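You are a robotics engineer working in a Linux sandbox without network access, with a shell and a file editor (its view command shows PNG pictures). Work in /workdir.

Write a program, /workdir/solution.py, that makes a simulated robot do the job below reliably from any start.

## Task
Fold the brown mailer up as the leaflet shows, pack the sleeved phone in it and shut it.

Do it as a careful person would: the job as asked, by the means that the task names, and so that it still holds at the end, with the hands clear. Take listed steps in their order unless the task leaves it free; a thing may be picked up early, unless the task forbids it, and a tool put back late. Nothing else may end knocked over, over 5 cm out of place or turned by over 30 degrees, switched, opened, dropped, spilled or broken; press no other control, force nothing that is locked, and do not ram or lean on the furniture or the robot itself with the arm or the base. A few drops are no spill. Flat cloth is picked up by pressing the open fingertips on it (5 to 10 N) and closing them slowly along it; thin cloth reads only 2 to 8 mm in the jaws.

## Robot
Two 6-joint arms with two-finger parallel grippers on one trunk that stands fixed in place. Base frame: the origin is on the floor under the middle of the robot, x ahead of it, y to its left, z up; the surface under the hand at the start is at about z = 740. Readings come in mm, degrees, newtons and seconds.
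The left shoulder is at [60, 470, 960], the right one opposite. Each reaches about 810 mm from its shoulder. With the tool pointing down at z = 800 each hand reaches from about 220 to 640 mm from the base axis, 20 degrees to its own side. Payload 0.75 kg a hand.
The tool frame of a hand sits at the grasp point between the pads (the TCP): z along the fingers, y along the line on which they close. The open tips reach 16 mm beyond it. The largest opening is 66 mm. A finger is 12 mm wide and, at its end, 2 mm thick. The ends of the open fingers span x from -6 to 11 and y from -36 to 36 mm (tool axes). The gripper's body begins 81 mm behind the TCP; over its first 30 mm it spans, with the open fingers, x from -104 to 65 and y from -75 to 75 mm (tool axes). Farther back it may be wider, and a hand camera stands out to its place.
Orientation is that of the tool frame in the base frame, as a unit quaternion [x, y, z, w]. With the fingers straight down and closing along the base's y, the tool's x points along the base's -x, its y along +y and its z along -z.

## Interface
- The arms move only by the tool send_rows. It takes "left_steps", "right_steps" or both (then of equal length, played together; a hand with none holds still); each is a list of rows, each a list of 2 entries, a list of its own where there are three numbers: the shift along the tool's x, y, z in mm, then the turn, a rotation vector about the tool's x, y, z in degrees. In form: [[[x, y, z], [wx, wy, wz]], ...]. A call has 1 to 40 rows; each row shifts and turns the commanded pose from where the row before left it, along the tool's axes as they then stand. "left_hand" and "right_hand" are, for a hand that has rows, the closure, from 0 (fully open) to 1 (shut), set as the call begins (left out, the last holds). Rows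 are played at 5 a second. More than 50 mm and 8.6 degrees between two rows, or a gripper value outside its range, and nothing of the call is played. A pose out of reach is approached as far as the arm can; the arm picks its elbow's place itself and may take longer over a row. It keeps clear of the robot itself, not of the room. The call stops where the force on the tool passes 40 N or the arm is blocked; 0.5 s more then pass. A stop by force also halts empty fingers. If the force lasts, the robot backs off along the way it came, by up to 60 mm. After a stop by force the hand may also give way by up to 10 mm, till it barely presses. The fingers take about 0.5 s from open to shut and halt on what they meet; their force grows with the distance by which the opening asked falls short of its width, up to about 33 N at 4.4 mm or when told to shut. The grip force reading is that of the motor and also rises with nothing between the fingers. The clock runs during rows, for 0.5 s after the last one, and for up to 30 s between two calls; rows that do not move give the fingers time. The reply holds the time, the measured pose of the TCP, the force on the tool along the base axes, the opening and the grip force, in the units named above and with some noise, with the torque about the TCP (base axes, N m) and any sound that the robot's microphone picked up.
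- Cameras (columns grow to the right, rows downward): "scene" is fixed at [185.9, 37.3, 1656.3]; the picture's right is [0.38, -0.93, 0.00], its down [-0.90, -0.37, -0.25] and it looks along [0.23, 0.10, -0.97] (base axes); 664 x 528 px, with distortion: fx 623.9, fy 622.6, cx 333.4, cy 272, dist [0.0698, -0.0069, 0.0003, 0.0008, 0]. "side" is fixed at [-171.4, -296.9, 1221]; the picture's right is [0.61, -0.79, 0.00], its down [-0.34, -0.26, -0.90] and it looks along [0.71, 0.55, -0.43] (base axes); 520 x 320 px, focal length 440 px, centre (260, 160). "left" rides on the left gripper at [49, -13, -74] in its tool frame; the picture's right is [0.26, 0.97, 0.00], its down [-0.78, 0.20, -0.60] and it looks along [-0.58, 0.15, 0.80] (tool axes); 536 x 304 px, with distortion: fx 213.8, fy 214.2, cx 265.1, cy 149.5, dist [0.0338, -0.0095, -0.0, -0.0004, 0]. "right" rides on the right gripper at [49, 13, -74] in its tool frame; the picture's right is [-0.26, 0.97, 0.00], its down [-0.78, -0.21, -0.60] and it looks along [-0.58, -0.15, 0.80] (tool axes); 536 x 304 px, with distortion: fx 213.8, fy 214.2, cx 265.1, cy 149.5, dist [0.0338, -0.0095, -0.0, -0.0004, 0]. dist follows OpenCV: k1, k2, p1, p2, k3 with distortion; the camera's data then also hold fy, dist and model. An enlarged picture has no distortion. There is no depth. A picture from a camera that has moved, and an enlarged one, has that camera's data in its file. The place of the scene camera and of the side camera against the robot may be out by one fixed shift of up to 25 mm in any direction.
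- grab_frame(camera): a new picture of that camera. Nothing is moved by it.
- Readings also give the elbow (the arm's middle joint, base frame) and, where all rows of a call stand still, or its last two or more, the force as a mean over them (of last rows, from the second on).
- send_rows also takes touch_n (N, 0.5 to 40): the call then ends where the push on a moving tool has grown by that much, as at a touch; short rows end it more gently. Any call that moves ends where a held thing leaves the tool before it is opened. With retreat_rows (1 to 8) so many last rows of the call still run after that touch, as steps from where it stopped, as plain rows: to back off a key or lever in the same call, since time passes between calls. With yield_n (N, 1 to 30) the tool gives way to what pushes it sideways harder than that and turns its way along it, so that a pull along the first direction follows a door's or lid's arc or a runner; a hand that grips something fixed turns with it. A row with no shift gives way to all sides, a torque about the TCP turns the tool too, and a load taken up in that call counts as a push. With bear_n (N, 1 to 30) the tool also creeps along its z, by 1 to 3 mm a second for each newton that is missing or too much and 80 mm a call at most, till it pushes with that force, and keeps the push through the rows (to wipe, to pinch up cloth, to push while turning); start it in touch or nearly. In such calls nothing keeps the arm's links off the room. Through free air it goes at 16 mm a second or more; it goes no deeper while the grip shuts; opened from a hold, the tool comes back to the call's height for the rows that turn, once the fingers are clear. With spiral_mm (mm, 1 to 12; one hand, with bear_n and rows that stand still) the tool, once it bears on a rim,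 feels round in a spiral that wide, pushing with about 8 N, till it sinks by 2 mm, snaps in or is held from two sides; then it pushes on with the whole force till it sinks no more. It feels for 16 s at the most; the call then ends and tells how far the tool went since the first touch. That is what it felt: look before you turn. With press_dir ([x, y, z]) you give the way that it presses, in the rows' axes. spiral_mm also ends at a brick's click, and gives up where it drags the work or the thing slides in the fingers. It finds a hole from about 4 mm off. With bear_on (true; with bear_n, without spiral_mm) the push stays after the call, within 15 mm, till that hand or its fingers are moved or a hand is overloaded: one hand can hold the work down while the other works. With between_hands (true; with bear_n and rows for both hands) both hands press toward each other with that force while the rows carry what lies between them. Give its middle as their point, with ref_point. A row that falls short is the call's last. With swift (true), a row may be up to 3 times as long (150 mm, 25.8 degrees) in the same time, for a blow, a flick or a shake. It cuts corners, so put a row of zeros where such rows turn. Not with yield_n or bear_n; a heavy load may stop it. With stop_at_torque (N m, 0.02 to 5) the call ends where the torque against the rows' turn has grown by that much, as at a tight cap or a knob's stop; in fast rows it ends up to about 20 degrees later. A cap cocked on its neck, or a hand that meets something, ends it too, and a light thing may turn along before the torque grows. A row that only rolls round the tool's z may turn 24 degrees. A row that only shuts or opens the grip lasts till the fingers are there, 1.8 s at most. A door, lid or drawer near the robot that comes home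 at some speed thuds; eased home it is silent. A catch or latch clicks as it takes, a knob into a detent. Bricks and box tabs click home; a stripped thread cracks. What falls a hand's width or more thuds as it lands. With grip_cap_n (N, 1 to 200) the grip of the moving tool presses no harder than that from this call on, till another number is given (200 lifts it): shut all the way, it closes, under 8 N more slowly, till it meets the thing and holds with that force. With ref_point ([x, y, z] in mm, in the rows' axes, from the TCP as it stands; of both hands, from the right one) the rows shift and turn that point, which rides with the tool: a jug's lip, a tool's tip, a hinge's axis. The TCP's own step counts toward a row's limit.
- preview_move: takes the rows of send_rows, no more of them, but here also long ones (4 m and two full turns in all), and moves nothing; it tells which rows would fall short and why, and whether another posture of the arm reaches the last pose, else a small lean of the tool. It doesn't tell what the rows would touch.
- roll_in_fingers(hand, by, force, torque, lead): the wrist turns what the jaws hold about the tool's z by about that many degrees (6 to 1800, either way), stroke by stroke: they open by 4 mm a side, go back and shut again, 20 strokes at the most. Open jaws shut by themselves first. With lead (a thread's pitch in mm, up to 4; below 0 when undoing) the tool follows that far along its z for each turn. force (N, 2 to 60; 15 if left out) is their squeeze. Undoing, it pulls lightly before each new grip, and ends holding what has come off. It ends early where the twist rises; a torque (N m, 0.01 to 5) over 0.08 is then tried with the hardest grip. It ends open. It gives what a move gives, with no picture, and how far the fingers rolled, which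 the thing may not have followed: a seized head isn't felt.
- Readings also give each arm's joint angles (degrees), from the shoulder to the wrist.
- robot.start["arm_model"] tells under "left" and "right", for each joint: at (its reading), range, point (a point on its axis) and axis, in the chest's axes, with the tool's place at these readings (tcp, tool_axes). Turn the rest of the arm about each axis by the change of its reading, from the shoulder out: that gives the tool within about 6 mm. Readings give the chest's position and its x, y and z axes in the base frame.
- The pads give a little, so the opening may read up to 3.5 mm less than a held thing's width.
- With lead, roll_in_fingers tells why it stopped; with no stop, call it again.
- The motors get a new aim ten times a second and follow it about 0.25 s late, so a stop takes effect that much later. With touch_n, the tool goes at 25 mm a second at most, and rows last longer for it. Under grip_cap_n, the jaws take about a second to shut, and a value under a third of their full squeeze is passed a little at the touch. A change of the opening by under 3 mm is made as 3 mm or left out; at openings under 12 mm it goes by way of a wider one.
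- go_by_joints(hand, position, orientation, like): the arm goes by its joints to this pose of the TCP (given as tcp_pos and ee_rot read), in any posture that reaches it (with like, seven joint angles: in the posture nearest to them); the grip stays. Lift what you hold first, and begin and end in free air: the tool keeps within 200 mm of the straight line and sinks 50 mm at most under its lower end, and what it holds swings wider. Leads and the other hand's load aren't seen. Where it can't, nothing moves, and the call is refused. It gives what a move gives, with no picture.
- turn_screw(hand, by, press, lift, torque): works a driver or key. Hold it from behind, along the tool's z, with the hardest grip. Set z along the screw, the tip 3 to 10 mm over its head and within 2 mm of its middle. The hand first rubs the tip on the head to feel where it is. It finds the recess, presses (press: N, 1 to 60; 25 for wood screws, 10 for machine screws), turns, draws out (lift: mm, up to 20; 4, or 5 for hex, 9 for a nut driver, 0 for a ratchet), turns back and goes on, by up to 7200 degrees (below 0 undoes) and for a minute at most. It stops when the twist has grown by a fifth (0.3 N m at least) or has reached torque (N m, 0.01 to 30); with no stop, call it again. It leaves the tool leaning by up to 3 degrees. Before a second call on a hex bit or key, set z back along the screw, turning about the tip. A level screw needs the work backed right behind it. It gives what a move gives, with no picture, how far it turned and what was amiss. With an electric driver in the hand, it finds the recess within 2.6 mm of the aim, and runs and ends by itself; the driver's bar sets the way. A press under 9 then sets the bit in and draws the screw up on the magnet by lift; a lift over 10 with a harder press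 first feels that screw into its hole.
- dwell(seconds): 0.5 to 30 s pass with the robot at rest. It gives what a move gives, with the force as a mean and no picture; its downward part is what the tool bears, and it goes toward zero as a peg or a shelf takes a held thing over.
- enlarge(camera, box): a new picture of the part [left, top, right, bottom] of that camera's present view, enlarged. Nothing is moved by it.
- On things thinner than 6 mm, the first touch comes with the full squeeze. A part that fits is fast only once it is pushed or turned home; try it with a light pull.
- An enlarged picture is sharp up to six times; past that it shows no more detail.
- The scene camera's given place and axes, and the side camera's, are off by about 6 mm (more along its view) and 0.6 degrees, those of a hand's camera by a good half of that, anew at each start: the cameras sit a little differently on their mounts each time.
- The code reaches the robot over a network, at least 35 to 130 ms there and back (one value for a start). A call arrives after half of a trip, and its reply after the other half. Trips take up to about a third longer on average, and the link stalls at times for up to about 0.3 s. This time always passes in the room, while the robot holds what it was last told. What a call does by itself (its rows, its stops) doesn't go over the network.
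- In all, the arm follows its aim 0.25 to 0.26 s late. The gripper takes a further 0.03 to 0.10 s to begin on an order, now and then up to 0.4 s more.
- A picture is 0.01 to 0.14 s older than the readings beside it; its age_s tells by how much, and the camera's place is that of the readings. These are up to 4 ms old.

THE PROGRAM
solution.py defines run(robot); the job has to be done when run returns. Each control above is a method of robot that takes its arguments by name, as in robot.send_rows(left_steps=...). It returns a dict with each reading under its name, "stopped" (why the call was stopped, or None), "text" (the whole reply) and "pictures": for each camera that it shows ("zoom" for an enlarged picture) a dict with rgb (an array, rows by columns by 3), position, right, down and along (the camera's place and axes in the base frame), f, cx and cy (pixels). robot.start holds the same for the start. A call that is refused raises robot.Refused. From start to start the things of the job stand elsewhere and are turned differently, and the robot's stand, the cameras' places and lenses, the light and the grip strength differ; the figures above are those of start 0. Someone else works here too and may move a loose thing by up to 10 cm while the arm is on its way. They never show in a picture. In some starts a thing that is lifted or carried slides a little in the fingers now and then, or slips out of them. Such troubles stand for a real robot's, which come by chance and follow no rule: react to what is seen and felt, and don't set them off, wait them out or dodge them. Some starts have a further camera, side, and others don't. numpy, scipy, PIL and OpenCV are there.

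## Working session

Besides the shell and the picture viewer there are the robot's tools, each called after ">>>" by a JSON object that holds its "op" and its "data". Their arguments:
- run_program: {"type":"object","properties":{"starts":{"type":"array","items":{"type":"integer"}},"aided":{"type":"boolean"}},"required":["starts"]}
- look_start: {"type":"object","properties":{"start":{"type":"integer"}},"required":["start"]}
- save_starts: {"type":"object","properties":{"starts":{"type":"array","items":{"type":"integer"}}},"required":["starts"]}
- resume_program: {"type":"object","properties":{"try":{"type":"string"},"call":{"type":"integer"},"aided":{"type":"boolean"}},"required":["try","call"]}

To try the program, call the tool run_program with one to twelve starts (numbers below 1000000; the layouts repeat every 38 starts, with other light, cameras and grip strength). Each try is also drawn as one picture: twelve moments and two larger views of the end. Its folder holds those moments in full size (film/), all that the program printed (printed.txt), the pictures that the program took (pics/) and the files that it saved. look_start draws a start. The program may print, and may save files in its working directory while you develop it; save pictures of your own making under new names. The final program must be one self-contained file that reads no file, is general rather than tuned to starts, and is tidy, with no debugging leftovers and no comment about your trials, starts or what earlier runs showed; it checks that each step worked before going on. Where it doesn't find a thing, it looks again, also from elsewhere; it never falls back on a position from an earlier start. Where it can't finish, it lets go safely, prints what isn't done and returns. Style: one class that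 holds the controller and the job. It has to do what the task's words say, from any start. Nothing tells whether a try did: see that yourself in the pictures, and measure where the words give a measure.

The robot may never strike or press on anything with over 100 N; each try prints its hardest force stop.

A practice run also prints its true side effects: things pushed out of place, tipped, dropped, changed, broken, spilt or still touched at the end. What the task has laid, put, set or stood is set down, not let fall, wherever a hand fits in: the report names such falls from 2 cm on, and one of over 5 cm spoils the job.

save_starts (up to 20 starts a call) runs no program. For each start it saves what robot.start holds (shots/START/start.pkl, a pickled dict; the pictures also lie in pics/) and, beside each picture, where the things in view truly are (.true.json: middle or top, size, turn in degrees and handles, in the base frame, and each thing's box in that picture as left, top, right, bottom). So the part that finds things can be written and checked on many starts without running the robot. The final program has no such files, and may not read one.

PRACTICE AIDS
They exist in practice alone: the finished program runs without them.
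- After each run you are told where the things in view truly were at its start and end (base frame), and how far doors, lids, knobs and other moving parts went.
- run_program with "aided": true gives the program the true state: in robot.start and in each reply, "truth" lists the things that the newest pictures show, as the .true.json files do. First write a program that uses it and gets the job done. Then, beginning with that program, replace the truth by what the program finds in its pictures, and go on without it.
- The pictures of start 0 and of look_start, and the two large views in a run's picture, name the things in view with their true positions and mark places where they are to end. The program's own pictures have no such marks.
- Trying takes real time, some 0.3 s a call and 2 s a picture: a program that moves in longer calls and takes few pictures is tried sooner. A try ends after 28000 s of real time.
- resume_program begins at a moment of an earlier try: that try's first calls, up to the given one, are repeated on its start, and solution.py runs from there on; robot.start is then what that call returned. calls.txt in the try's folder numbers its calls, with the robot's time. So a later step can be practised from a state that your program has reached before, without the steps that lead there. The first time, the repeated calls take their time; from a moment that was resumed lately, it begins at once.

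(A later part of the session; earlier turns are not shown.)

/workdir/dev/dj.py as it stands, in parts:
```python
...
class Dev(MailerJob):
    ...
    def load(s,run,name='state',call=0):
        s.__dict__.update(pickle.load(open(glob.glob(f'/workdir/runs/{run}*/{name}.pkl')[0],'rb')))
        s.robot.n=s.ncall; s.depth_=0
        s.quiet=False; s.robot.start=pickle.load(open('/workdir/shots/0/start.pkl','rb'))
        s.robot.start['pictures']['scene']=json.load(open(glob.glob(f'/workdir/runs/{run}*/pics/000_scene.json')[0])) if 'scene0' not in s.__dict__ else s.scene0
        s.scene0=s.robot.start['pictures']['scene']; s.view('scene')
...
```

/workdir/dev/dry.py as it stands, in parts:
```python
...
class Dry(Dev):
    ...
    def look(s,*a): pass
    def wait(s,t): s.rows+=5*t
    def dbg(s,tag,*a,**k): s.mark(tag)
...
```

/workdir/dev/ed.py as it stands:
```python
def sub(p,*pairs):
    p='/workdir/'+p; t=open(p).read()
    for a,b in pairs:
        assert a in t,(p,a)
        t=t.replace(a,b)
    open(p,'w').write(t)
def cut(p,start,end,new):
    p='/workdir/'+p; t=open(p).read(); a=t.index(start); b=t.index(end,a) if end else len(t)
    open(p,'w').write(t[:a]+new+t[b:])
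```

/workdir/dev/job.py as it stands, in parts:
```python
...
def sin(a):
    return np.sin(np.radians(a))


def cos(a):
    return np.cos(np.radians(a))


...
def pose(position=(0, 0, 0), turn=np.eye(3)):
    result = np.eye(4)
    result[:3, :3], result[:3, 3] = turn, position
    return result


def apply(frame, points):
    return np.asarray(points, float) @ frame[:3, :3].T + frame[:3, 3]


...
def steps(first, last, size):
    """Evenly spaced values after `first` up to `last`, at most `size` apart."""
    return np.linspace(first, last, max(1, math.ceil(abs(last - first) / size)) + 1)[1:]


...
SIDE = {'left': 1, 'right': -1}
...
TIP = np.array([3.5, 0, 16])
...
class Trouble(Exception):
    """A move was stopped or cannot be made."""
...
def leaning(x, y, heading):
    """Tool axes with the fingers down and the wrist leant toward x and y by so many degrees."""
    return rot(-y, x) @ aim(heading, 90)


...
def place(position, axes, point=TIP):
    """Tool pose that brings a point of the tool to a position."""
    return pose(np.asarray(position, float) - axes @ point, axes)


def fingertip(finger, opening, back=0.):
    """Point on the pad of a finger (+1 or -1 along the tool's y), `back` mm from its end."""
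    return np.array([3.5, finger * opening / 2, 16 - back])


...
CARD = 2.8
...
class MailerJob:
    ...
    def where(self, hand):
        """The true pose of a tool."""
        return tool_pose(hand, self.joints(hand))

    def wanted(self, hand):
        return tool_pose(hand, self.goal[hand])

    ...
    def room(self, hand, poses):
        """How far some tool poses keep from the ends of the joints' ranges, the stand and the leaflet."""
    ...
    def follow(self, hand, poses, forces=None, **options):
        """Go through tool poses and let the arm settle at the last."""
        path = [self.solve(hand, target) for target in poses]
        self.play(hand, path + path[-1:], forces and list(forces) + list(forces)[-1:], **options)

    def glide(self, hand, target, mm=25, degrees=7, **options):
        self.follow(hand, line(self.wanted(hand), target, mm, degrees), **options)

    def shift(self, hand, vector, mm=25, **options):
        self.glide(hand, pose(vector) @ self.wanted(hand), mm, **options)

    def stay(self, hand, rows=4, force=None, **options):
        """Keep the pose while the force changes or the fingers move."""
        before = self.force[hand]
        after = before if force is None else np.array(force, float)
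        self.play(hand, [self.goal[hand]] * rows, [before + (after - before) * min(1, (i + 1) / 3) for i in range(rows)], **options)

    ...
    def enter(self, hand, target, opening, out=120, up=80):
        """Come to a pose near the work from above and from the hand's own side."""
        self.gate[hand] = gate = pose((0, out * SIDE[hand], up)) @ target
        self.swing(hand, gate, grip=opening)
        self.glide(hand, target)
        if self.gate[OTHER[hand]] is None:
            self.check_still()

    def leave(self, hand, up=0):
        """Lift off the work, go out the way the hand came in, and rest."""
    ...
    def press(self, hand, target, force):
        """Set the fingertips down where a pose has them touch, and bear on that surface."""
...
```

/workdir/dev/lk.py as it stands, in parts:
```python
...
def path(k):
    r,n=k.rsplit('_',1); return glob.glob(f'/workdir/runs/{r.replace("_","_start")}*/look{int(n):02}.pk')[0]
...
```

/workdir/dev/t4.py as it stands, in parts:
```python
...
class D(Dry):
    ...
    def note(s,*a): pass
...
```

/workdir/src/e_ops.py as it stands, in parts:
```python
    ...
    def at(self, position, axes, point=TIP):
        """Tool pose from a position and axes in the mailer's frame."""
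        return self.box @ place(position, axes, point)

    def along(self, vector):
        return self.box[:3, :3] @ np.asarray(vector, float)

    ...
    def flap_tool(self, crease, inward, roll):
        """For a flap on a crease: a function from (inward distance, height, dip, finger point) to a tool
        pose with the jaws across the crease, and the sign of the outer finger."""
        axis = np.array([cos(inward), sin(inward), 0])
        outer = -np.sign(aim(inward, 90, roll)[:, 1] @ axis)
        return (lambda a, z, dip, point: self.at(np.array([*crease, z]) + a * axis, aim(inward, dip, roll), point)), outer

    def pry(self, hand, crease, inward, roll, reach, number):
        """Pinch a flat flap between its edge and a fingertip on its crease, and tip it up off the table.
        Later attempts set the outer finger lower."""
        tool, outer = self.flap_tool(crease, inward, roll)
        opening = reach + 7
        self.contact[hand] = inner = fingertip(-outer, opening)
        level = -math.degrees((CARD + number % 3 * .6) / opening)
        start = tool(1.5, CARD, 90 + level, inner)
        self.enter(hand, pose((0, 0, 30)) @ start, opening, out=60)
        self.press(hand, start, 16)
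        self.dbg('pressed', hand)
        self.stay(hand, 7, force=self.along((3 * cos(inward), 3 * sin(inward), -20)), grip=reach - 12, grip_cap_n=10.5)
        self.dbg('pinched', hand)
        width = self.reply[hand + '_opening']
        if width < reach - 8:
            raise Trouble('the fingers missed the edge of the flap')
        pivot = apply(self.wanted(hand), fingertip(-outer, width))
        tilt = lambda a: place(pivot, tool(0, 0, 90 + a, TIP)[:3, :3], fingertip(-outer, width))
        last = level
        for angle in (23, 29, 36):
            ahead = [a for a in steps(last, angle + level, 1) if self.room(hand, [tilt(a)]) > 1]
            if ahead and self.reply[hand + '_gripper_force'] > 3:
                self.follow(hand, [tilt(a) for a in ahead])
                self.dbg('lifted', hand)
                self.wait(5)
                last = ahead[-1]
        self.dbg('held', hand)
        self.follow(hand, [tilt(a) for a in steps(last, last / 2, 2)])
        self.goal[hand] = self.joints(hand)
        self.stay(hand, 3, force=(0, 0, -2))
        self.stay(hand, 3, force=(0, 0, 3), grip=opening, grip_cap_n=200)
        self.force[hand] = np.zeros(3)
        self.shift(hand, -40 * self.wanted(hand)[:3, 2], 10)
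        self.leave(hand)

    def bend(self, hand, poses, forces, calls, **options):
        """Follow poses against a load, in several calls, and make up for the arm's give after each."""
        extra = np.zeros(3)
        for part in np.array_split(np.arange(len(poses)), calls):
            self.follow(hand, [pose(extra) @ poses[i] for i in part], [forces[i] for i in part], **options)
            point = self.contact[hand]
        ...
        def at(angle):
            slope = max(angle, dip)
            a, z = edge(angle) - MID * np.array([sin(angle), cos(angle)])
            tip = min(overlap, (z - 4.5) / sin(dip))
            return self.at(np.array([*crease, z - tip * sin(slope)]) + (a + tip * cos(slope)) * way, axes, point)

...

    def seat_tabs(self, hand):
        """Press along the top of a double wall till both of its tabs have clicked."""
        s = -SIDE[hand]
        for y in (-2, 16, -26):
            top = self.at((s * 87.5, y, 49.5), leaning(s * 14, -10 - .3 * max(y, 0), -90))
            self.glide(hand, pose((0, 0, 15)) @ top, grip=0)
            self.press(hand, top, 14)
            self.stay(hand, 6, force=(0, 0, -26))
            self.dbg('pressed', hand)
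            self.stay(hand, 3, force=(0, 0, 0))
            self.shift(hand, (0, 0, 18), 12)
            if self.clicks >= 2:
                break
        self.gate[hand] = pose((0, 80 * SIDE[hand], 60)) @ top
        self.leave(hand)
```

View /workdir/runs/092_start54/film.png

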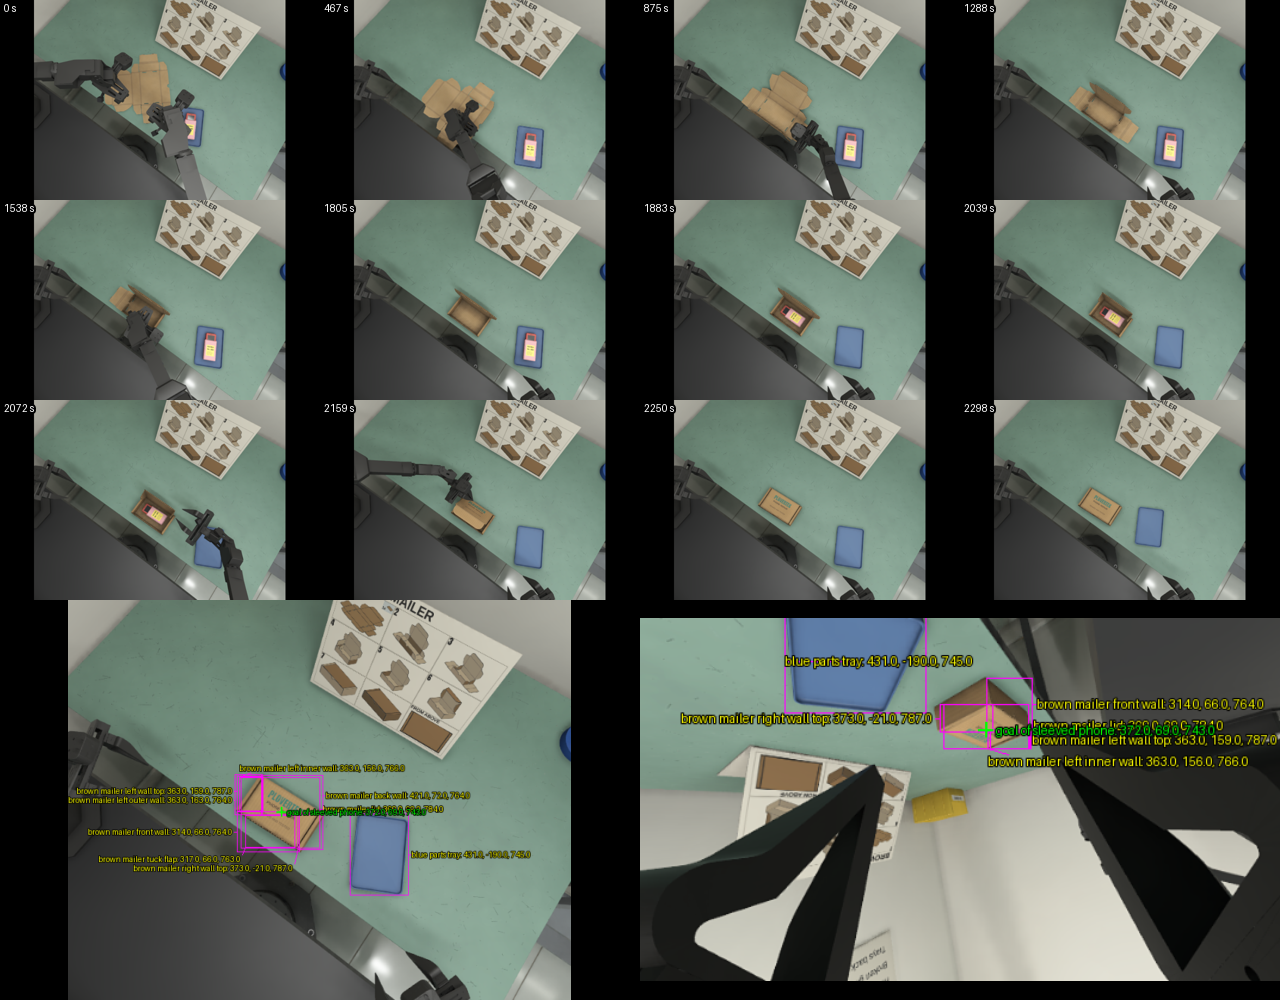

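```bash
cd /workdir/runs; for s in 51 52 53; do echo == $s; grep -A6 "latch the left" 092_start$s/out.txt | cut -c1-200; done; for s in 54 51; do echo == $s; grep -E "STEP lift the (front|tuck)|pressed|pinched|lifted|held" 092_start$s/trace.txt | head -62 | cut -c1-130; done
```

```text
== 51
STEP latch the left side wall 0
rocked pt [-87.5  -9.1  14.4] err [ 1.8 -1.1 -1.6] w 9.4 g 15.0 F [ 9.3  4.3 -4.3] oF [ 0.2 -1.9 16.5] {'Rtop': 95.1, 'Lfe': 89.5, 'Linner': 109.8, 'Louter': 89.9, 'Ltop': 70.3, 'Rinner': 85.2, 'Lbe':
HEARD click, click
pulled pt [-88.   -8.8  13.8] err [ 1.9 -0.8 -1.2] w 8.8 g 13.9 F [ 2.1  1.1 15.3] oF [-1.6 -1.  15. ] {'Linner': 101.0, 'Ltop': 79.5} [352.0, -1.0, 741.0] -89.0 0
pulled pt [-88.2  -9.   13.5] err [ 1.7 -1.  -1.5] w 9.1 g 9.6 F [ 7.2  3.4 14.1] oF [-1.4 -0.3 15.9] {} [352.0, -1.0, 741.0] -89.0 0
LOOK22 0.98 [347.  -2.] -89.4 e[-0.6 -1. ] -0.0 Louter 90/89 Ltop 85/80 Linner 84/99 Rtop 90/95
DUMP fold_sides 800
== 52
STEP latch the left side wall 0
rocked pt [-84.6  -9.7  16.3] err [ 4.7 -1.7  0.3] w 9.5 g 15.0 F [11.6  3.3 -4.7] oF [-3.8  1.5 12.4] {'Rtop': 95.3, 'Linner': 109.9, 'Louter': 89.9, 'Lfe': 89.5, 'Ltop': 70.1, 'Rinner': 85.0, 'Lbe':
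HEARD click, click
pulled pt [-85.7  -9.7  14.2] err [ 4.2 -1.7 -0.8] w 8.9 g 11.8 F [ 3.5 -0.5 13.5] oF [-4.   1.6 11.8] {'Linner': 100.3, 'Ltop': 80.3} [348.0, -4.0, 741.0] -90.0 0
pulled pt [-85.7  -9.7  14.1] err [ 4.2 -1.7 -0.9] w 9.0 g 9.4 F [ 7.5  2.6 14.7] oF [-4.3  0.9 12.5] {} [348.0, -4.0, 741.0] -90.0 0
LOOK19 0.97 [350.  -3.] -89.6 e[ 0.3 -0. ] 0.3 Louter 90/89 Ltop 106/80 Linner 82/99 Lbe 84/90 Rtop 90/95 Rinner 90/85
DUMP fold_sides 748
== 53
STEP latch the left side wall 0
rocked pt [-89.7  -8.9  13.9] err [-0.4 -0.9 -2.1] w 9.4 g 14.5 F [ 6.1  3.6 -2.7] oF [-0.3 -0.4 15.6] {'Lfe': 89.5, 'Linner': 108.8, 'Louter': 89.9, 'Rtop': 87.9, 'Ltop': 71.3, 'Rinner': 91.5, 'Lbe':
HEARD click, click
pulled pt [-90.1  -8.8  13.2] err [-0.2 -0.8 -1.8] w 8.8 g 13.5 F [ 0.3  0.8 14.5] oF [-1.5 -0.1 15. ] {'Linner': 101.0, 'Ltop': 79.5, 'back': 88.9} [352.0, -2.0, 741.0] -90.0 0
pulled pt [-90.3  -9.6  11. ] err [-0.4 -1.6 -4. ] w 9.0 g 9.3 F [ 3.3  2.5 11.5] oF [-0.6  1.4 16.5] {} [352.0, -2.0, 741.0] -90.0 0
LOOK22 0.97 [349.   0.] -90.1 e[-0.8 -0.7] 0.2 Louter 88/89 Ltop 82/82 Linner 58/97
DUMP fold_sides 869
== 54
198 STEP lift the front wall 0
204 pressed pt [-46.6 -55.4   1.3] err [-0.  -0.4 -0. ] w 51.6 g 0.0 F [ 5.7  6.2 21.8] oF [-0.  -0.2  0.5] {}
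205 pinched pt [-46.8 -57.6   1. ] err [-0.1 -1.4 -0.2] w 49.0 g 8.3 F [ 2.6  0.3 27.2] oF [ 0.   0.8 -0.7] {}
206 lifted pt [-47.4 -59.4   1.8] err [-0.9  3.9 -2.3] w 33.9 g 0.0 F [-1.7 -4.9 17.2] oF [-1.2  0.3 -0.1] {}
207 held pt [-47.5 -59.6   1.8] err [-1.   3.9 -2.3] w 33.5 g 0.0 F [-0.4 -3.2 17.5] oF [-0.2  0.6  0.7] {}
217 STEP lift the front wall 1
223 pressed pt [-46.2 -53.8   1.7] err [-0.2 -0.3 -0.2] w 51.6 g 0.1 F [ 3.1  4.2 25.6] oF [-0.6 -0.4  0.1] {}
224 pinched pt [-46.2 -59.4   1.3] err [-0.2 -3.  -0.3] w 45.8 g 8.4 F [ 2.3 -3.3 30.3] oF [-1.5  0.2  0.4] {}
225 lifted pt [-46.3 -59.9   1.8] err [-0.3  2.  -2. ] w 34.1 g 0.2 F [-1.9 -6.7 18.7] oF [ 0.3  0.3 -0.2] {}
226 held pt [-46.4 -59.8   1.8] err [-0.4  2.2 -2.1] w 33.7 g 0.2 F [-1.8 -5.7 19.4] oF [-0.5  0.9  0.1] {}
236 STEP lift the front wall 2
242 pressed pt [-47.1 -54.    2.4] err [-0.2 -0.5 -0.1] w 51.4 g 0.1 F [ 3.9  6.7 23.8] oF [0.3 0.6 0.8] {}
243 pinched pt [-47.1 -63.3   1.1] err [-0.2 -5.  -0.8] w 41.7 g 8.3 F [-0.3 -7.9 27.5] oF [-0.6  0.4 -0.1] {}
244 lifted pt [-47.1 -63.2   1.9] err [-0.2 -0.7 -1.8] w 32.8 g 0.1 F [ -3.6 -10.6  21.9] oF [ 0.8 -0.  -0.4] {}
245 held pt [-47.1 -62.8   1.9] err [-0.2 -0.3 -1.8] w 32.8 g 0.0 F [-0.1 -6.2 22.6] oF [ 0.4  0.3 -0.5] {}
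255 STEP lift the front wall 3
261 pressed pt [-47.8 -54.9   1.3] err [-0.2 -0.5 -0.1] w 51.2 g 0.0 F [ 3.6  5.7 24. ] oF [-0.4 -0.  -0.6] {}
262 pinched pt [-47.9 -61.8   0.5] err [-0.4 -3.6 -0.5] w 43.7 g 7.2 F [ 1.  -3.3 26.3] oF [-0.1 -0.1  0.4] {}
263 lifted pt [-47.  -59.1   1.1] err [ 0.4 -0.6 -0.3] w 42.9 g 8.1 F [ -4.9 -14.2  23.7] oF [-0.2 -0.2  0.2] {}
265 lifted pt [-47.  -57.2   1.8] err [0.3 1.6 0.1] w 42.2 g 8.5 F [ -4.4 -12.3  23.5] oF [ 0.9 -0.4 -0.6] {}
267 lifted pt [-47.2 -55.5   2.1] err [0.3 3.  0.1] w 42.2 g 8.8 F [ 0.6  1.1 22.5] oF [-0.3  0.7 -0.3] {}
268 held pt [-47.2 -55.4   2. ] err [0.2 3.2 0.1] w 42.2 g 8.5 F [ 1.4  1.6 24.6] oF [-0.5  0.6 -0.4] {}
279 STEP lift the tuck flap 0
285 pressed pt [ -1.3 202.7   3.2] err [-0.1  0.1 -0.2] w 45.8 g 0.0 F [ 2.8 -0.4 22.2] oF [-2.6 -0.8 -0.7] {}
286 pinched pt [ -1.4 203.1   3.5] err [-0.2 -2.8  0.1] w 39.3 g 9.0 F [ 3.5 -3.3 18.9] oF [-1.4 -0.4  0.2] {}
287 lifted pt [ -1.8 205.6   4.1] err [-0.5 -6.2 -1.6] w 26.4 g 0.1 F [-1.8  0.8 15.7] oF [-0.7 -0.4 -0.3] {}
288 held pt [ -1.7 205.6   4. ] err [-0.4 -6.4 -1.7] w 26.1 g 0.1 F [-1.   0.5 17.2] oF [-0.9 -0.6  0.5] {}
298 STEP lift the tuck flap 1
304 pressed pt [ -1.  201.9   4.2] err [-0.1  0.3 -0.1] w 45.8 g 0.0 F [ 3.7  0.4 27.3] oF [0.7 0.3 1.1] {}
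305 pinched pt [ -0.9 209.    3.6] err [ 0.   3.7 -0.3] w 38.5 g 8.1 F [-0.   5.8 28.9] oF [ 0.  -0.5  0.2] {}
306 lifted pt [ -0.9 209.2   4.1] err [-0.1 -2.  -2.1] w 25.9 g 0.1 F [-0.7  3.1 15. ] oF [ 0.5 -1.5  0.3] {}
307 held pt [ -0.9 209.2   4. ] err [-0.1 -2.2 -2.2] w 25.6 g 0.1 F [-1.3  3.3 16.6] oF [0.5 0.2 0.2] {}
317 STEP lift the tuck flap 2
323 pressed pt [ -1.8 203.2   4.4] err [-0.2  0.3 -0.1] w 45.2 g 0.0 F [ 0.9 -0.2 20.2] oF [-0.2  1.  -0.1] {}
324 pinched pt [ -1.8 211.2   3.4] err [-0.1  4.4 -0.7] w 37.3 g 8.5 F [ 3.2  6.  30.7] oF [ 0.8 -1.3 -0.9] {}
325 lifted pt [ -1.6 211.5   4. ] err [-0.1 -0.8 -2.1] w 25.7 g 0.0 F [-1.6  4.5 16.4] oF [ 0.8 -0.7  0.2] {}
326 held pt [ -1.6 211.4   4. ] err [-0.1 -1.  -2.2] w 25.5 g 0.1 F [-1.5  4.6 17.3] oF [ 0.  -0.8  0.5] {}
336 STEP lift the tuck flap 3
342 pressed pt [ -1.  202.7   3.5] err [-0.1  0.1 -0.1] w 45.5 g 0.0 F [ 4.1 -1.7 20.2] oF [ 0.3 -0.6  0.9] {}
343 pinched pt [ -1.4 203.4   3.2] err [-0.5 -2.1 -0.2] w 39.6 g 9.0 F [ 1.9  0.9 23.8] oF [0.9 0.5 0.2] {}
344 lifted pt [ -1.6 205.7   4. ] err [-0.7 -6.4 -1.9] w 25.6 g 0.0 F [-1.2  0.2 15.3] oF [-1.6  0.3  0.1] {}
345 held pt [ -1.6 205.6   4. ] err [-0.7 -6.6 -2. ] w 25.4 g 0.0 F [-0.9  1.2 16.4] oF [ 0.8 -0.5  0. ] {}
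355 STEP lift the tuck flap 4
361 pressed pt [ -0.9 202.5   3.8] err [-0.1  0.4 -0.2] w 45.5 g 0.1 F [ 2.5  0.1 21.5] oF [ 0.2 -0.3 -0.1] {}
362 pinched pt [ -1.4 207.2   3.4] err [-0.5  2.8 -0.4] w 40.8 g 8.3 F [ 3.3  5.  31.4] oF [-0.3 -0.6  0. ] {}
363 lifted pt [ -0.6 206.9   4. ] err [ 0.2  0.9 -0.5] w 37.4 g 8.7 F [-5.8  9.9 22.6] oF [ 0.1 -0.9 -0.4] {}
365 lifted pt [ -0.7 206.5   4.1] err [ 0.2  0.5 -0.7] w 37.1 g 8.3 F [-5.   9.4 22.2] oF [-0.   0.3  0.1] {}
367 lifted pt [ -0.5 206.3   4.3] err [ 0.4  0.2 -0.8] w 36.7 g 8.5 F [-6.4 10.7 25.1] oF [ 0.3 -0.3  0.3] {}
368 held pt [ -0.4 206.1   4.3] err [ 0.5  0.  -0.8] w 36.7 g 8.2 F [-3.6  7.9 25.6] oF [ 0.6 -0.2 -0.3] {}
397 held pt [-25.6 -21.2  25.5] err [-2.3  3.8  2.3] w 29.6 g 0.1 F [-4.5 -5.7  9.6] oF [-0.3  2.7 19.3] {}
433 held pt [  0.3  42.5 167.9] err [ 1.  -1.3  0.1] w 30.0 g 0.1 F [-2.4  2.   1.6] oF [-0.4 -1.9 16.8] {}
489 held pt [-11.7  23.8  25.8] err [-1.8 -6.4 -7.7] w 0.0 g 22.5 F [2.5 4.5 9.7] oF [ 0.1 -1.4 17.9] {}
540 held pt [63.  27.7 16.9] err [ 1.5  0.4 -1.7] w 0.0 g 22.5 F [ 0.3  0.4 -0.9] oF [-0.4 -0.1 17.9] {}
571 held pt [ 62.3 -26.2  14. ] err [-1.6 -1.5 -0.6] w 24.1 g 0.1 F [ 4.  -1.5  1.2] oF [-2.3 -3.3 20.1] {}
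602 held pt [-61.9  30.3  21.8] err [-0.7  0.7  0.5] w 0.0 g 22.6 F [ 1.4  2.2 -3.1] oF [ 2.8 -3.1 19.5] {}
633 held pt [-61.8 -29.6  16. ] err [ 1.4 -1.1 -1.6] w 23.8 g 0.3 F [-2.6 -1.8  1.1] oF [ 1.9 -2.3 19.2] {}
668 pressed pt [145.   -8.9   2. ] err [ 0.3 -0.2 -0.1] w 48.4 g 0.1 F [-4.7  4.3 19.3] oF [-0.2 -2.1  0.5] {}
669 pinched pt [148.4  -9.2   1.4] err [ 0.3 -0.5 -0.5] w 41.6 g 8.1 F [ 0.5  3.8 23.4] oF [-0.4 -1.3  0.2] {}
670 lifted pt [148.5  -9.1   2. ] err [ 0.1 -0.4 -0.2] w 40.8 g 9.0 F [10.  -5.2 21.7] oF [-0.9 -1.5  0.3] {}
672 lifted pt [148.1  -9.    2.3] err [-0.3 -0.3 -0. ] w 40.6 g 9.0 F [10.9 -4.7 23. ] oF [-0.8 -1.2  0.1] {}
674 lifted pt [147.7  -8.8   2.6] err [-0.7 -0.2  0.3] w 40.6 g 8.3 F [13.  -7.2 25.2] oF [-0.5 -1.1 -0.2] {}
675 held pt [147.5  -8.8   2.7] err [-1.  -0.1  0.4] w 40.4 g 8.4 F [12.9 -6.6 25.2] oF [-1.1 -1.1 -0.2] {}
== 51
174 STEP lift the front wall 0
180 pressed pt [-49.5 -53.6   1.2] err [-0.2 -0.3 -0.2] w 51.7 g 0.1 F [ 5.6  8.1 21.3] oF [-1.2 -0.5  0. ] {}
181 pinched pt [-49.4 -56.8   1.1] err [-0.2 -0.6 -0.2] w 46.0 g 9.2 F [ 3.9  0.5 22.7] oF [-0.9 -1.  -0.3] {}
182 lifted pt [-49.2 -56.6   1.6] err [ 0.   0.1 -0.1] w 44.7 g 7.9 F [ -2.5 -12.   22.2] oF [-0.9  0.1  0.7] {}
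184 lifted pt [-49.  -56.1   1.7] err [0.2 0.9 0.1] w 44.2 g 8.7 F [ -3.6 -11.2  25.7] oF [-0.5  0.6  0. ] {}
186 lifted pt [-49.  -55.6   1.9] err [ 0.2  1.3 -0.1] w 43.9 g 8.8 F [ -3.3 -12.9  22.8] oF [-0.4 -0.3  0.7] {}
187 held pt [-49.  -55.3   1.9] err [ 0.2  1.6 -0.1] w 43.9 g 9.1 F [-2.9 -9.5 23.3] oF [-1.3  0.1  0.1] {}
198 STEP lift the tuck flap 0
204 pressed pt [ -1.5 203.1   1.7] err [-0.1  0.  -0.2] w 45.8 g 0.1 F [ 3.9 -2.8 22. ] oF [-0.8 -0.9  0.1] {}
205 pinched pt [ -1.6 204.    1.6] err [-0.1  0.4 -0.3] w 44.7 g 8.4 F [ 3.4  2.1 26.5] oF [-2.4 -0.1  0.6] {}
206 lifted pt [ -2.6 207.2   2.1] err [-1.2 -4.3 -2.8] w 27.8 g 0.2 F [-3.5  3.3 17.2] oF [-1.7  0.1  0.6] {}
207 held pt [ -2.6 207.    2.1] err [-1.1 -4.6 -2.8] w 27.6 g 0.0 F [-3.3  1.7 16.6] oF [-0.9  0.5  0. ] {}
217 STEP lift the tuck flap 1
223 pressed pt [ -0.6 203.2   2.3] err [ 0.   0.2 -0.2] w 45.2 g 0.2 F [ 2.7 -0.  22.3] oF [-1.3  0.1  0.1] {}
224 pinched pt [ -0.5 208.3   1.5] err [ 0.1  2.6 -0.6] w 39.8 g 9.3 F [ 2.4  6.  31. ] oF [-1.7  0.2  0.6] {}
225 lifted pt [ -0.8 208.6   2.5] err [-0.3 -3.6 -2.2] w 26.0 g 0.1 F [-2.1  4.7 18.2] oF [-1.3  0.5  0.5] {}
226 held pt [ -0.7 208.5   2.4] err [-0.2 -3.8 -2.3] w 25.7 g 0.1 F [-2.8  3.2 17.9] oF [-0.5 -0.8 -0.2] {}
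236 STEP lift the tuck flap 2
242 pressed pt [ -1.1 202.3   2.8] err [-0.2  0.3 -0.3] w 45.0 g 0.1 F [ 5.9 -3.3 23.5] oF [-0.1 -0.9  1.3] {}
243 pinched pt [ -1.  212.5   1.6] err [-0.1  5.4 -1. ] w 34.6 g 8.8 F [ 3.   7.6 31.7] oF [-0.8  0.4 -0.4] {}
244 lifted pt [ -1.3 212.7   2.4] err [-0.6  1.9 -1.6] w 26.8 g 0.0 F [-1.9  8.1 18.5] oF [ 0.7  0.8 -0.3] {}
245 held pt [ -1.2 212.6   2.4] err [-0.5  1.6 -1.6] w 26.5 g 0.1 F [-1.2  7.5 18.7] oF [-0.1 -0.3  0.6] {}
255 STEP lift the tuck flap 3
261 pressed pt [ -1.5 201.2   1.9] err [-0.1  0.2 -0.2] w 45.8 g 0.0 F [ 4.2 -2.8 21.2] oF [ 0.3 -0.   0.6] {}
262 pinched pt [ -1.5 204.    1.7] err [-0.1  1.6 -0.3] w 42.9 g 8.4 F [ 3.1  3.2 29.5] oF [ 0.1 -0.3  0.3] {}
263 lifted pt [ -1.5 204.1   2.4] err [-0.2 -0.3 -0.5] w 38.7 g 8.9 F [-4.6  8.1 20.6] oF [0.4 0.1 0.7] {}
265 lifted pt [ -1.5 204.    2.4] err [-0.2 -0.4 -0.8] w 38.5 g 9.2 F [-3.8  8.8 19.4] oF [-0.5 -0.5  0.8] {}
267 lifted pt [ -1.3 203.7   2.7] err [ 0.1 -0.7 -0.9] w 38.0 g 8.3 F [-4.7  9.7 22.9] oF [-1.1 -0.4  0.2] {}
268 held pt [ -1.2 203.4   2.7] err [ 0.2 -1.  -0.8] w 38.0 g 8.2 F [-4.7  9.9 24. ] oF [ 0.3  0.8 -0.1] {}
298 held pt [-25.4 -23.5  25.5] err [2.4 3.7 5.8] w 29.1 g 0.1 F [ 0.4 -1.6 10.6] oF [-1.2  0.8 18.4] {}
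333 held pt [  0.3  42.5 169.2] err [ 0.3 -1.6  1.4] w 29.9 g 0.0 F [-3.1  5.8  3.9] oF [ 0.1 -2.3 16.2] {}
389 held pt [-10.2  22.1  23.8] err [-1.3 -7.4 -9.2] w 0.0 g 23.5 F [ 2.7  6.5 11.3] oF [ 0.2  0.7 17. ] {}
440 held pt [61.2 28.9 19.5] err [-0.4  1.4  0.8] w 0.0 g 24.5 F [-1.8  1.6 -3.8] oF [-2.2 -2.5 19.6] {}
471 held pt [ 61.4 -26.6  14.5] err [-2.  -1.7 -1.7] w 23.9 g 0.1 F [ 2.5 -1.7  0.9] oF [-3.9 -4.2 22.6] {}
502 held pt [-62.2  29.9  18.4] err [-1.4 -0.7 -2.5] w 0.0 g 23.5 F [-0.5 -1.1  2. ] oF [ 3.2 -1.3 19. ] {}
533 held pt [-61.  -29.1  17. ] err [ 1.1 -1.1 -0.7] w 24.2 g 0.2 F [-3.4 -1.5  1.3] oF [ 1.1 -1.1 17.9] {}
568 pressed pt [144.8 -10.4   1.6] err [ 0.3 -0.1 -0.1] w 48.6 g 0.0 F [-6.5  5.6 24.2] oF [ 0.1 -0.4  0.5] {}
569 pinched pt [147.2 -10.2   1.4] err [ 1.5  0.1 -0.2] w 46.3 g 8.3 F [ 2.2  3.4 25.2] oF [ 0.1 -1.1  1.7] {}
570 lifted pt [146.9 -10.2   2.1] err [-0.1  0.2 -0.1] w 43.4 g 9.0 F [ 9.5 -3.8 23.3] oF [-0.8 -0.9  0.3] {}
572 lifted pt [146.6 -10.    2.1] err [-0.4  0.3 -0.3] w 43.2 g 9.3 F [12.5 -6.1 24.4] oF [-1.  -1.2  0.4] {}
574 lifted pt [146.1  -9.9   2.5] err [-1.   0.4 -0.4] w 42.6 g 8.6 F [13.5 -6.3 24.5] oF [-0.3 -0.7  0.2] {}
575 held pt [145.9  -9.7   2.4] err [-1.2  0.5 -0.3] w 42.6 g 8.1 F [11.8 -4.9 25.5] oF [-0.9  0.4  0.7] {}
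607 held pt [ 81.5 -15.5  55.4] err [ 2.1 -0.1 -2.5] w 26.8 g 0.1 F [-5.   3.7 19.8] oF [-0.6 -0.1 16.6] {}
645 pinched pt [87.7 -7.2 16.6] err [-1.8  0.8  2.6] w 19.0 g 13.1 F [ 4.4 -1.1  3.1] oF [-4.2 -2.6 19.7] {}
660 pressed pt [88.6 -3.2 45.8] err [-0.  -0.4 -0.7] w 0.0 g 24.3 F [-12.    7.1  20.3] oF [-1.5 -1.9 18. ] {}
694 pressed pt [-144.8  -10.     1.7] err [ 0.5  0.3 -0.2] w 48.6 g 0.1 F [ 4.4  4.3 21.3] oF [ 0.6 -0.5  0.2] {}
695 pinched pt [-148.   -10.5    1.3] err [ 1.  -0.2 -0.4] w 41.1 g 8.9 F [ 3.6  6.3 24.8] oF [-0.2 -0.6  0.7] {}
696 lifted pt [-147.3  -10.4    2.2] err [ 1.8 -0.1  0.3] w 40.8 g 8.5 F [-7.6 -4.5 22.2] oF [ 0.2 -1.1 -0.5] {}
698 lifted pt [-147.1  -10.4    2.4] err [ 2.  -0.2  0.5] w 40.6 g 9.3 F [-9.9 -5.1 24.3] oF [ 0.5 -1.1 -0.5] {}
700 lifted pt [-146.9  -10.2    2.5] err [2.3 0.1 0.4] w 40.3 g 8.7 F [-12.5  -7.   26.6] oF [-0.5 -1.2 -0.1] {}
701 held pt [-146.6  -10.     2.5] err [2.6 0.2 0.4] w 40.3 g 8.5 F [-8.9 -4.7 27.2] oF [ 0.1 -0.9  0.5] {}
733 held pt [-81.8 -14.2  57. ] err [-2.1 -0.  -1.7] w 26.8 g 0.0 F [ 3.7  1.6 22.3] oF [-0.1 -0.5 17. ] {}
771 pinched pt [-82.4  -9.   17.5] err [ 7.1 -1.   3.5] w 21.6 g 12.8 F [1.8 0.8 2.5] oF [ 0.5 -2.8 17.6] {}
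785 pressed pt [-88.9  -0.9  48. ] err [-0.4 -0.2 -0.5] w 0.0 g 23.9 F [ 8.2  5.7 28.7] oF [-2.6 -1.1 16. ] {}
829 lifted pt [314.3  11.7  43.7] err [-1.4  1.7  0.3] w 55.4 g 17.1 F [-1.5 -0.2 -5.1] oF [ 0.3 -1.1 -0.2] {}
866 held pt [-61.1  41.3 113.8] err [-1.7  2.8 -3.7] w 0.0 g 24.7 F [-0.8 -0.4  1.4] oF [ 0.5  1.2 15.5] {}
899 held pt [ 60.8  41.  117.6] err [0.9 2.8 0.8] w 0.0 g 24.1 F [-1.4  1.6 -2.4] oF [ 0.   1.8 17.5] {}
937 pinched pt [ 56.1  53.8 169.5] err [-0.9  1.1 -1.6] w 1.8 g 30.6 F [ 2.3 -2.7  2. ] oF [ 0.5 -0.1 -0.6] {}
939 held pt [ 54.9  34.1 148.6] err [-2.1 -1.4 -1.3] w 1.8 g 31.2 F [ 2.  -3.1  9.2] oF [-0.  -0.7  0.4] {}
961 held pt [  0.8 -53.7  80.8] err [ 1.9 -4.5 -6.9] w 17.7 g 0.4 F [-0.4 -0.2  2.6] oF [0.7 0.4 0.1] {}
996 pressed pt [  0.2 -33.9  42.7] err [ 0.1 -0.2 -0.4] w 40.6 g 2.4 F [-3.4 -0.2 13.9] oF [ 0.2 -0.4 17.4] {}
```

```bash
cd /workdir/dev && cat > e1.py <<'EOF'
from ed import *
cut('src/e_ops.py',"    def pry(self, hand","        self.dbg('held', hand)\n        self.follow(hand, [tilt(a) for a in steps(last, last / 2, 2)])",'''    def pry(self, hand, crease, inward, roll, reach, number):
        """Pinch a flat flap between its edge and a fingertip behind its crease, and tip it up off the table."""
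        def tilt(angle):
            return place(pivot, tool(0, 0, 90 + angle, TIP)[:3, :3], self.contact[hand])

        def heights():
            return apply(self.where(hand), [fingertip(finger, opening) for finger in (-outer, outer)])[:, 2]

        tool, outer = self.flap_tool(crease, inward, roll)
        opening = reach + 11
        self.contact[hand] = fingertip(-outer, opening)
        start = tool(4, CARD, 91, self.contact[hand])
        self.enter(hand, pose((0, 0, 30)) @ start, opening, out=60)
        self.press(hand, start, 16)
        self.dbg('pressed', hand)
        pivot, on_card = apply(self.wanted(hand), self.contact[hand]), heights()[0]
        self.follow(hand, [tilt(a) for a in steps(1, -8, 1.5)])
        self.dbg('rocked', hand)
        on_table, level = heights()[1], -8
        for _ in range(2):
            level -= math.degrees((np.diff(heights() - (on_card, on_table))[0] + .2) / opening)
            self.glide(hand, tilt(level), 2, 1)
            self.note('level', level, on_card, on_table, heights())
        self.stay(hand, 9, force=self.along((3 * cos(inward), 3 * sin(inward), -20)), grip=reach - 12, grip_cap_n=10.5)
        self.dbg('pinched', hand)
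        width = self.reply[hand + '_opening']
        if width < reach - 8:
            raise Trouble('the fingers missed the edge of the flap')
        self.contact[hand] = fingertip(-outer, width)
        self.follow(hand, [tilt(a) for a in steps(level, level + 3, .3)])
        self.dbg('lifted', hand)
        last = level + 3
        for angle in (23, 29, 36):
            ahead = [a for a in steps(last, angle + level, 1) if self.room(hand, [tilt(a)]) > 1]
            if ahead and self.reply[hand + '_gripper_force'] > 3:
                self.follow(hand, [tilt(a) for a in ahead])
                self.dbg('lifted', hand)
                self.wait(5)
                last = ahead[-1]
''')
cut('src/e_ops.py',"    def seat_tabs(self, hand):",None,'''    def seat_tabs(self, hand):
        """Press the top of a double wall flat, and along it till both of its tabs have clicked."""
        s = -SIDE[hand]
        for y in (-2, 20, -26):
            top = self.at((s * 87.5, y, 48.5), leaning(0, -20, 90 + s * 90))
            self.glide(hand, pose((0, 0, 18)) @ top, grip=0)
            self.press(hand, top, 14)
            self.stay(hand, 6, force=(0, 0, -22))
            self.dbg('pressed', hand)
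            self.stay(hand, 3, force=(0, 0, 0))
            self.shift(hand, (0, 0, 18), 12)
            self.dbg('off', hand)
            if self.clicks >= 2:
                break
        self.gate[hand] = pose((0, 80 * SIDE[hand], 60)) @ top
        self.leave(hand)
''')
EOF
python3 e1.py; rm e1.py; sed -i 's/on_table, level = heights/on_top, level = heights/; s/(on_card, on_table)/(on_card, on_top)/; s/on_card, on_table, heights/on_card, on_top, heights/' ../src/e_ops.py; sed -n '/def commands/,/rows+=/p' dry.py >/dev/null;  python3 t4.py 4 2>&1 | grep -i -E "side|lift|^[0-9]|Error|Trace"
cat > ../solution.py <<'EOF'
import sys; sys.path.insert(0,'/workdir/dev')
from dj import *
def run(robot):
    j=Dev(robot); j.load('092_start54','prepare')
    j.pry('right', (-45, -54), 90, 90, 45, 0); j.look('front')
    j.pry('left', (0, 203.5), -90, -90, 39, 0); j.look('tuck')
EOF
```

```text
lift the front wall              body 30 r: | tab 62 r: | slab 35 r: | -x -414 r: | lee 6 r:j2 | hands 99 r: t 43
lift the tuck flap               body 30 l: | tab 60 l: | slab 94 l: | -x -463 l: | lee 16 l:j5 | hands 99 l: t 42
lift the back wall               body 14 r:front | tab 36 l: | slab 62 r: | -x -474 l: | lee 7 r:j5 | hands 12 l: t 45
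lift the right side flap         body 0 r:Rwing | tab 61 r: | slab 65 r: | -x -404 r: | lee 19 r:j2 | hands 99 r: t 42
raise the right side wall        body 0 l:lid | tab 33 r: | slab 46 r: | -x -404 l: | lee 5 r:j6 | hands 46 r: t 62
latch the right side wall        body 0 r:tuck | tab 25 l: | slab 49 r: | -x -435 l: | lee 11 r:j5 | hands 86 r: t 57
lift the left side flap          body 0 l:Lwing | tab 61 l: | slab 64 l: | -x -404 l: | lee 22 l:j5 | hands 99 l: t 42
raise the left side wall         body 0 l:Lwing | tab 33 l: | slab 48 l: | -x -405 l: | lee 10 l:j6 | hands 46 l: t 63
latch the left side wall         body 0 l:tuck | tab 70 r: | slab 50 l: | -x -433 r: | lee 8 l:j6 | hands 62 l: t 56
slide the mailer aside           body 30 l: | tab 128 l: | slab 122 l: | -x -474 l: | lee 22 l:j2 | hands 99 l: t 17
2 pack the phone: the fingers missed the phone @step/pack [[724, 365, -5, -90], [620, 365, -5, -90]]
```

>>> {"op": "resume_program", "data": {"try": "092_start54", "call": 198, "aided": true}}

```text
start 54: the program ran to its end; ended at 455 s after 74 calls; force stops 0; side effects: rb tray was pushed out of place; picture: runs/093_start54/film.png
truly, at the start (base frame, mm): brown mailer middle [486.0, 93.0, 741.0], turned 40.0 degrees; sleeved phone middle [432.0, -189.0, 756.0], turned -63.0 degrees; brown mailer inside top [483.0, 96.0, 743.0], turned 40.0 degrees; brown mailer left lid wing middle [312.0, 147.0, 741.0], turned to 0.0 degrees (shut 90.0, open 0.0); brown mailer left back ear middle [351.0, 78.0, 741.0], turned to 0.0 degrees (shut 90.0, open 0.0); brown mailer left inner wall middle [358.0, -15.0, 741.0], turned to 0.0 degrees (shut 90.0, open 0.0); brown mailer left wall top middle [378.0, 2.0, 741.0], turned to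 0.0 degrees (shut 90.0, open 0.0); brown mailer lid middle [388.0, 209.0, 741.0], turned to -0.0 degrees (shut 90.0, open 0.0); brown mailer left front ear middle [448.0, -37.0, 741.0], turned to -0.0 degrees (shut 90.0, open 0.0); blue parts tray middle [433.0, -189.0, 745.0], turned -63.0 degrees; brown mailer back wall middle [437.0, 152.0, 741.0], turned to -0.0 degrees (shut 90.0, open 0.0); brown mailer left outer wall middle [397.0, 18.0, 741.0], turned to 0.0 degrees (shut 90.0, open 0.0); brown mailer tuck flap middle [342.0, 264.0, 741.0], turned to -0.0 degrees (shut 90.0, open 0.0); brown mailer right lid wing middle [462.0, 274.0, 741.0], turned to 0.0 degrees (shut 90.0, open 0.0); brown mailer right back ear middle [524.0, 224.0, 741.0], turned to 0.0 degrees (shut 90.0, open 0.0); brown mailer front wall middle [535.0, 35.0, 741.0], turned to 0.0 degrees (shut 90.0, open 0.0)
truly, at the end (base frame, mm): brown mailer middle [352.0, 21.0, 742.0], turned 1.0 degrees; sleeved phone middle [406.0, -322.0, 756.0], turned -63.0 degrees; brown mailer inside top [351.0, 25.0, 743.0], turned 1.0 degrees; brown mailer tuck flap middle [349.0, 243.0, 746.0], turned to 14.9 degrees (shut 90.0, open 0.0); brown mailer left lid wing middle [252.0, 173.0, 742.0], turned to 0.1 degrees (shut 90.0, open 0.0); blue parts tray middle [406.0, -321.0, 745.0], turned -63.0 degrees; brown mailer lid middle [350.0, 172.0, 742.0], turned to -0.0 degrees (shut 90.0, open 0.0); brown mailer left back ear middle [238.0, 95.0, 742.0], turned to 0.0 degrees (shut 90.0, open 0.0); brown mailer back wall middle [351.0, 97.0, 742.0], turned to -0.1 degrees (shut 90.0, open 0.0); brown mailer right lid wing middle [448.0, 175.0, 742.0], turned to 0.2 degrees (shut 90.0, open 0.0);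 brown mailer left front ear middle [239.0, -55.0, 748.0], turned to 0.1 degrees (shut 90.0, open 0.0); brown mailer front wall middle [352.0, -55.0, 748.0], turned to 17.4 degrees (shut 90.0, open 0.0); brown mailer left outer wall middle [236.0, 19.0, 741.0], turned to -0.2 degrees (shut 90.0, open 0.0); brown mailer left wall top middle [210.0, 19.0, 741.0], turned to -0.0 degrees (shut 90.0, open 0.0); brown mailer left inner wall middle [184.0, 19.0, 741.0], turned to -0.0 degrees (shut 90.0, open 0.0); brown mailer right back ear middle [464.0, 97.0, 742.0], turned to 0.1 degrees (shut 90.0, open 0.0)
truly, parts that move: brown mailer left lid wing turns from 90 (shut) to 0 (open) degrees: 0 at the start, 0 to 0.1 on the way, 0.1 at the end; brown mailer left back ear turns from 90 (shut) to 0 (open) degrees: 0 at the start, 0 to 0 on the way, 0 at the end; brown mailer left inner wall turns from 90 (shut) to 0 (open) degrees: 0 at the start, 0 to 0 on the way, -0 at the end; brown mailer left wall top turns from 90 (shut) to 0 (open) degrees: 0 at the start, 0 to 0 on the way, -0 at the end; brown mailer lid turns from 90 (shut) to 0 (open) degrees: -0 at the start, -0.1 to -0 on the way, -0 at the end; brown mailer left front ear turns from 90 (shut) to 0 (open) degrees: -0 at the start, -0 to 0.1 on the way, 0.1 at the end; brown mailer back wall turns from 90 (shut) to 0 (open) degrees: -0 at the start, -0.1 to -0 on the way, -0.1 at the end; brown mailer left outer wall turns from 90 (shut) to 0 (open) degrees: 0 at the start, -0.2 to 0.2 on the way, -0.2 at the end
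.9 23.8] oF [-1.1  0.3  0.5] {} [350.0, 17.0, 741.0] 1.0 0
rocked pt [-47.  -53.2   6.8] err [-0.7 -2.3  5.3] w 55.6 g 0.1 F [ 3.8  4.2 15.4] oF [-0.1  1.3  0.1] {} [350.0, 15.0, 742.0] 1.0 0
level -2.49 741.21 739.0 [741.3 738.9]
level -2.53 741.21 739.0 [741.2 739. ]
pinched pt [-47.8 -54.7   1.1] err [-1.6  0.2 -0.2] w 47.8 g 8.6 F [-0.1 -3.7 15.9] oF [-0.6 -1.  -0.4] {} [349.0, 14.0, 741.0] 1.0 0
lifted pt [-47.3 -53.5   0.9] err [-1.1 -2.7 -0.5] w 47.7 g 8.6 F [ -3.9 -11.4  22.8] oF [-0.2  0.   0.9] {'front': 3.7} [349.0, 15.0, 741.0] 1.0 0
lifted pt [-46.5 -51.2   1.5] err [-0.3  0.1 -0.3] w 46.7 g 8.7 F [ -4.5 -12.8  20.6] oF [ 0.3 -0.1  0.7] {'front': 24.8} [350.0, 17.0, 741.0] 1.0 0
lifted pt [-46.2 -49.7   1.9] err [-0.1  1.7 -0.2] w 46.1 g 8.6 F [ -4.3 -12.1  23. ] oF [ 0.2 -0.3  0.4] {'front': 30.7} [351.0, 18.0, 741.0] 1.0 0
lifted pt [-45.9 -51.3   2.2] err [ 0.3  1.4 -0.6] w 43.2 g 8.0 F [-2.2 -8.7 23.4] oF [-0.1 -0.8  0.7] {'front': 36.1} [351.0, 20.0, 741.0] 1.0 0
held pt [-45.8 -51.3   2.2] err [ 0.4  1.7 -1. ] w 42.2 g 8.4 F [-0.4 -0.5 23.8] oF [-0.2 -0.9 -0.1] {} [351.0, 21.0, 741.0] 1.0 0
STOP stopped in row 3 (right hand): the held thing left the tool; the comma
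LOOK1 0.98 [348.  27.] 0.9 e[-1.3 -0.1] -0.0 front 16/18
pressed pt [  1.6 198.9   3.6] err [-0.1 -0.   0. ] w 50.1 g 0.0 F [ 2.5  0.1 14. ] oF [-2.  -2.1  0.9] {} [351.0, 26.0, 742.0] 1.0 0
rocked pt [  1.5 200.3   7.4] err [-0.1  1.3  4. ] w 49.9 g 0.0 F [ 1.4 -0.9 12.4] oF [-0.5 -1.7  0.9] {} [351.0, 26.0, 742.0] 1.0 0
level -3.8 743.59 740.77 [743.8 740.5]
level -3.46 743.59 740.77 [743.5 740.5]
pinched pt [  1.4 201.5   3.3] err [-0.2 -1.2  0. ] w 42.4 g 8.3 F [-2.6  3.8 17.8] oF [-2.3 -2.   0.8] {} [351.0, 28.0, 742.0] 1.0 0
lifted pt [  1.5 201.5   3.4] err [-0.1  2.5 -0. ] w 42.2 g 8.9 F [-4.9  9.9 19.2] oF [-1.3 -0.7  2.4] {'tuck': 3.8} [351.0, 28.0, 742.0] 1.0 0
lifted pt [  2.4 200.4   3.9] err [0.8 0.9 0.1] w 41.1 g 8.7 F [-4.   9.1 19.5] oF [-2.  -1.4  0.3] {'tuck': 25.3} [351.0, 27.0, 742.0] 1.0 0
lifted pt [  2.9 200.    4.1] err [1.3 0.3 0.1] w 40.6 g 8.5 F [-5.8 11.  19.9] oF [-1.1 -0.9  0.2] {'tuck': 31.5} [351.0, 26.0, 742.0] 1.0 0
lifted pt [  3.6 201.7   4.7] err [ 1.9 -2.3 -2.3] w 30.3 g 0.0 F [ 0.1  5.1 13.3] oF [ 0.1 -0.2  0.7] {'tuck': 14.9} [351.0, 27.0, 742.0] 1.0 0
held pt [  3.4 202.5   4.8] err [ 1.8 -3.4 -3.4] w 25.7 g 0.0 F [-2.4  5.2 12.9] oF [-0.6  0.7  0.8] {} [351.0, 27.0, 742.0] 1.0 0
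LOOK2 0.98 [348.  21.] 0.4 e[-1.5 -0.8] -0.1 tuck 15/15
```

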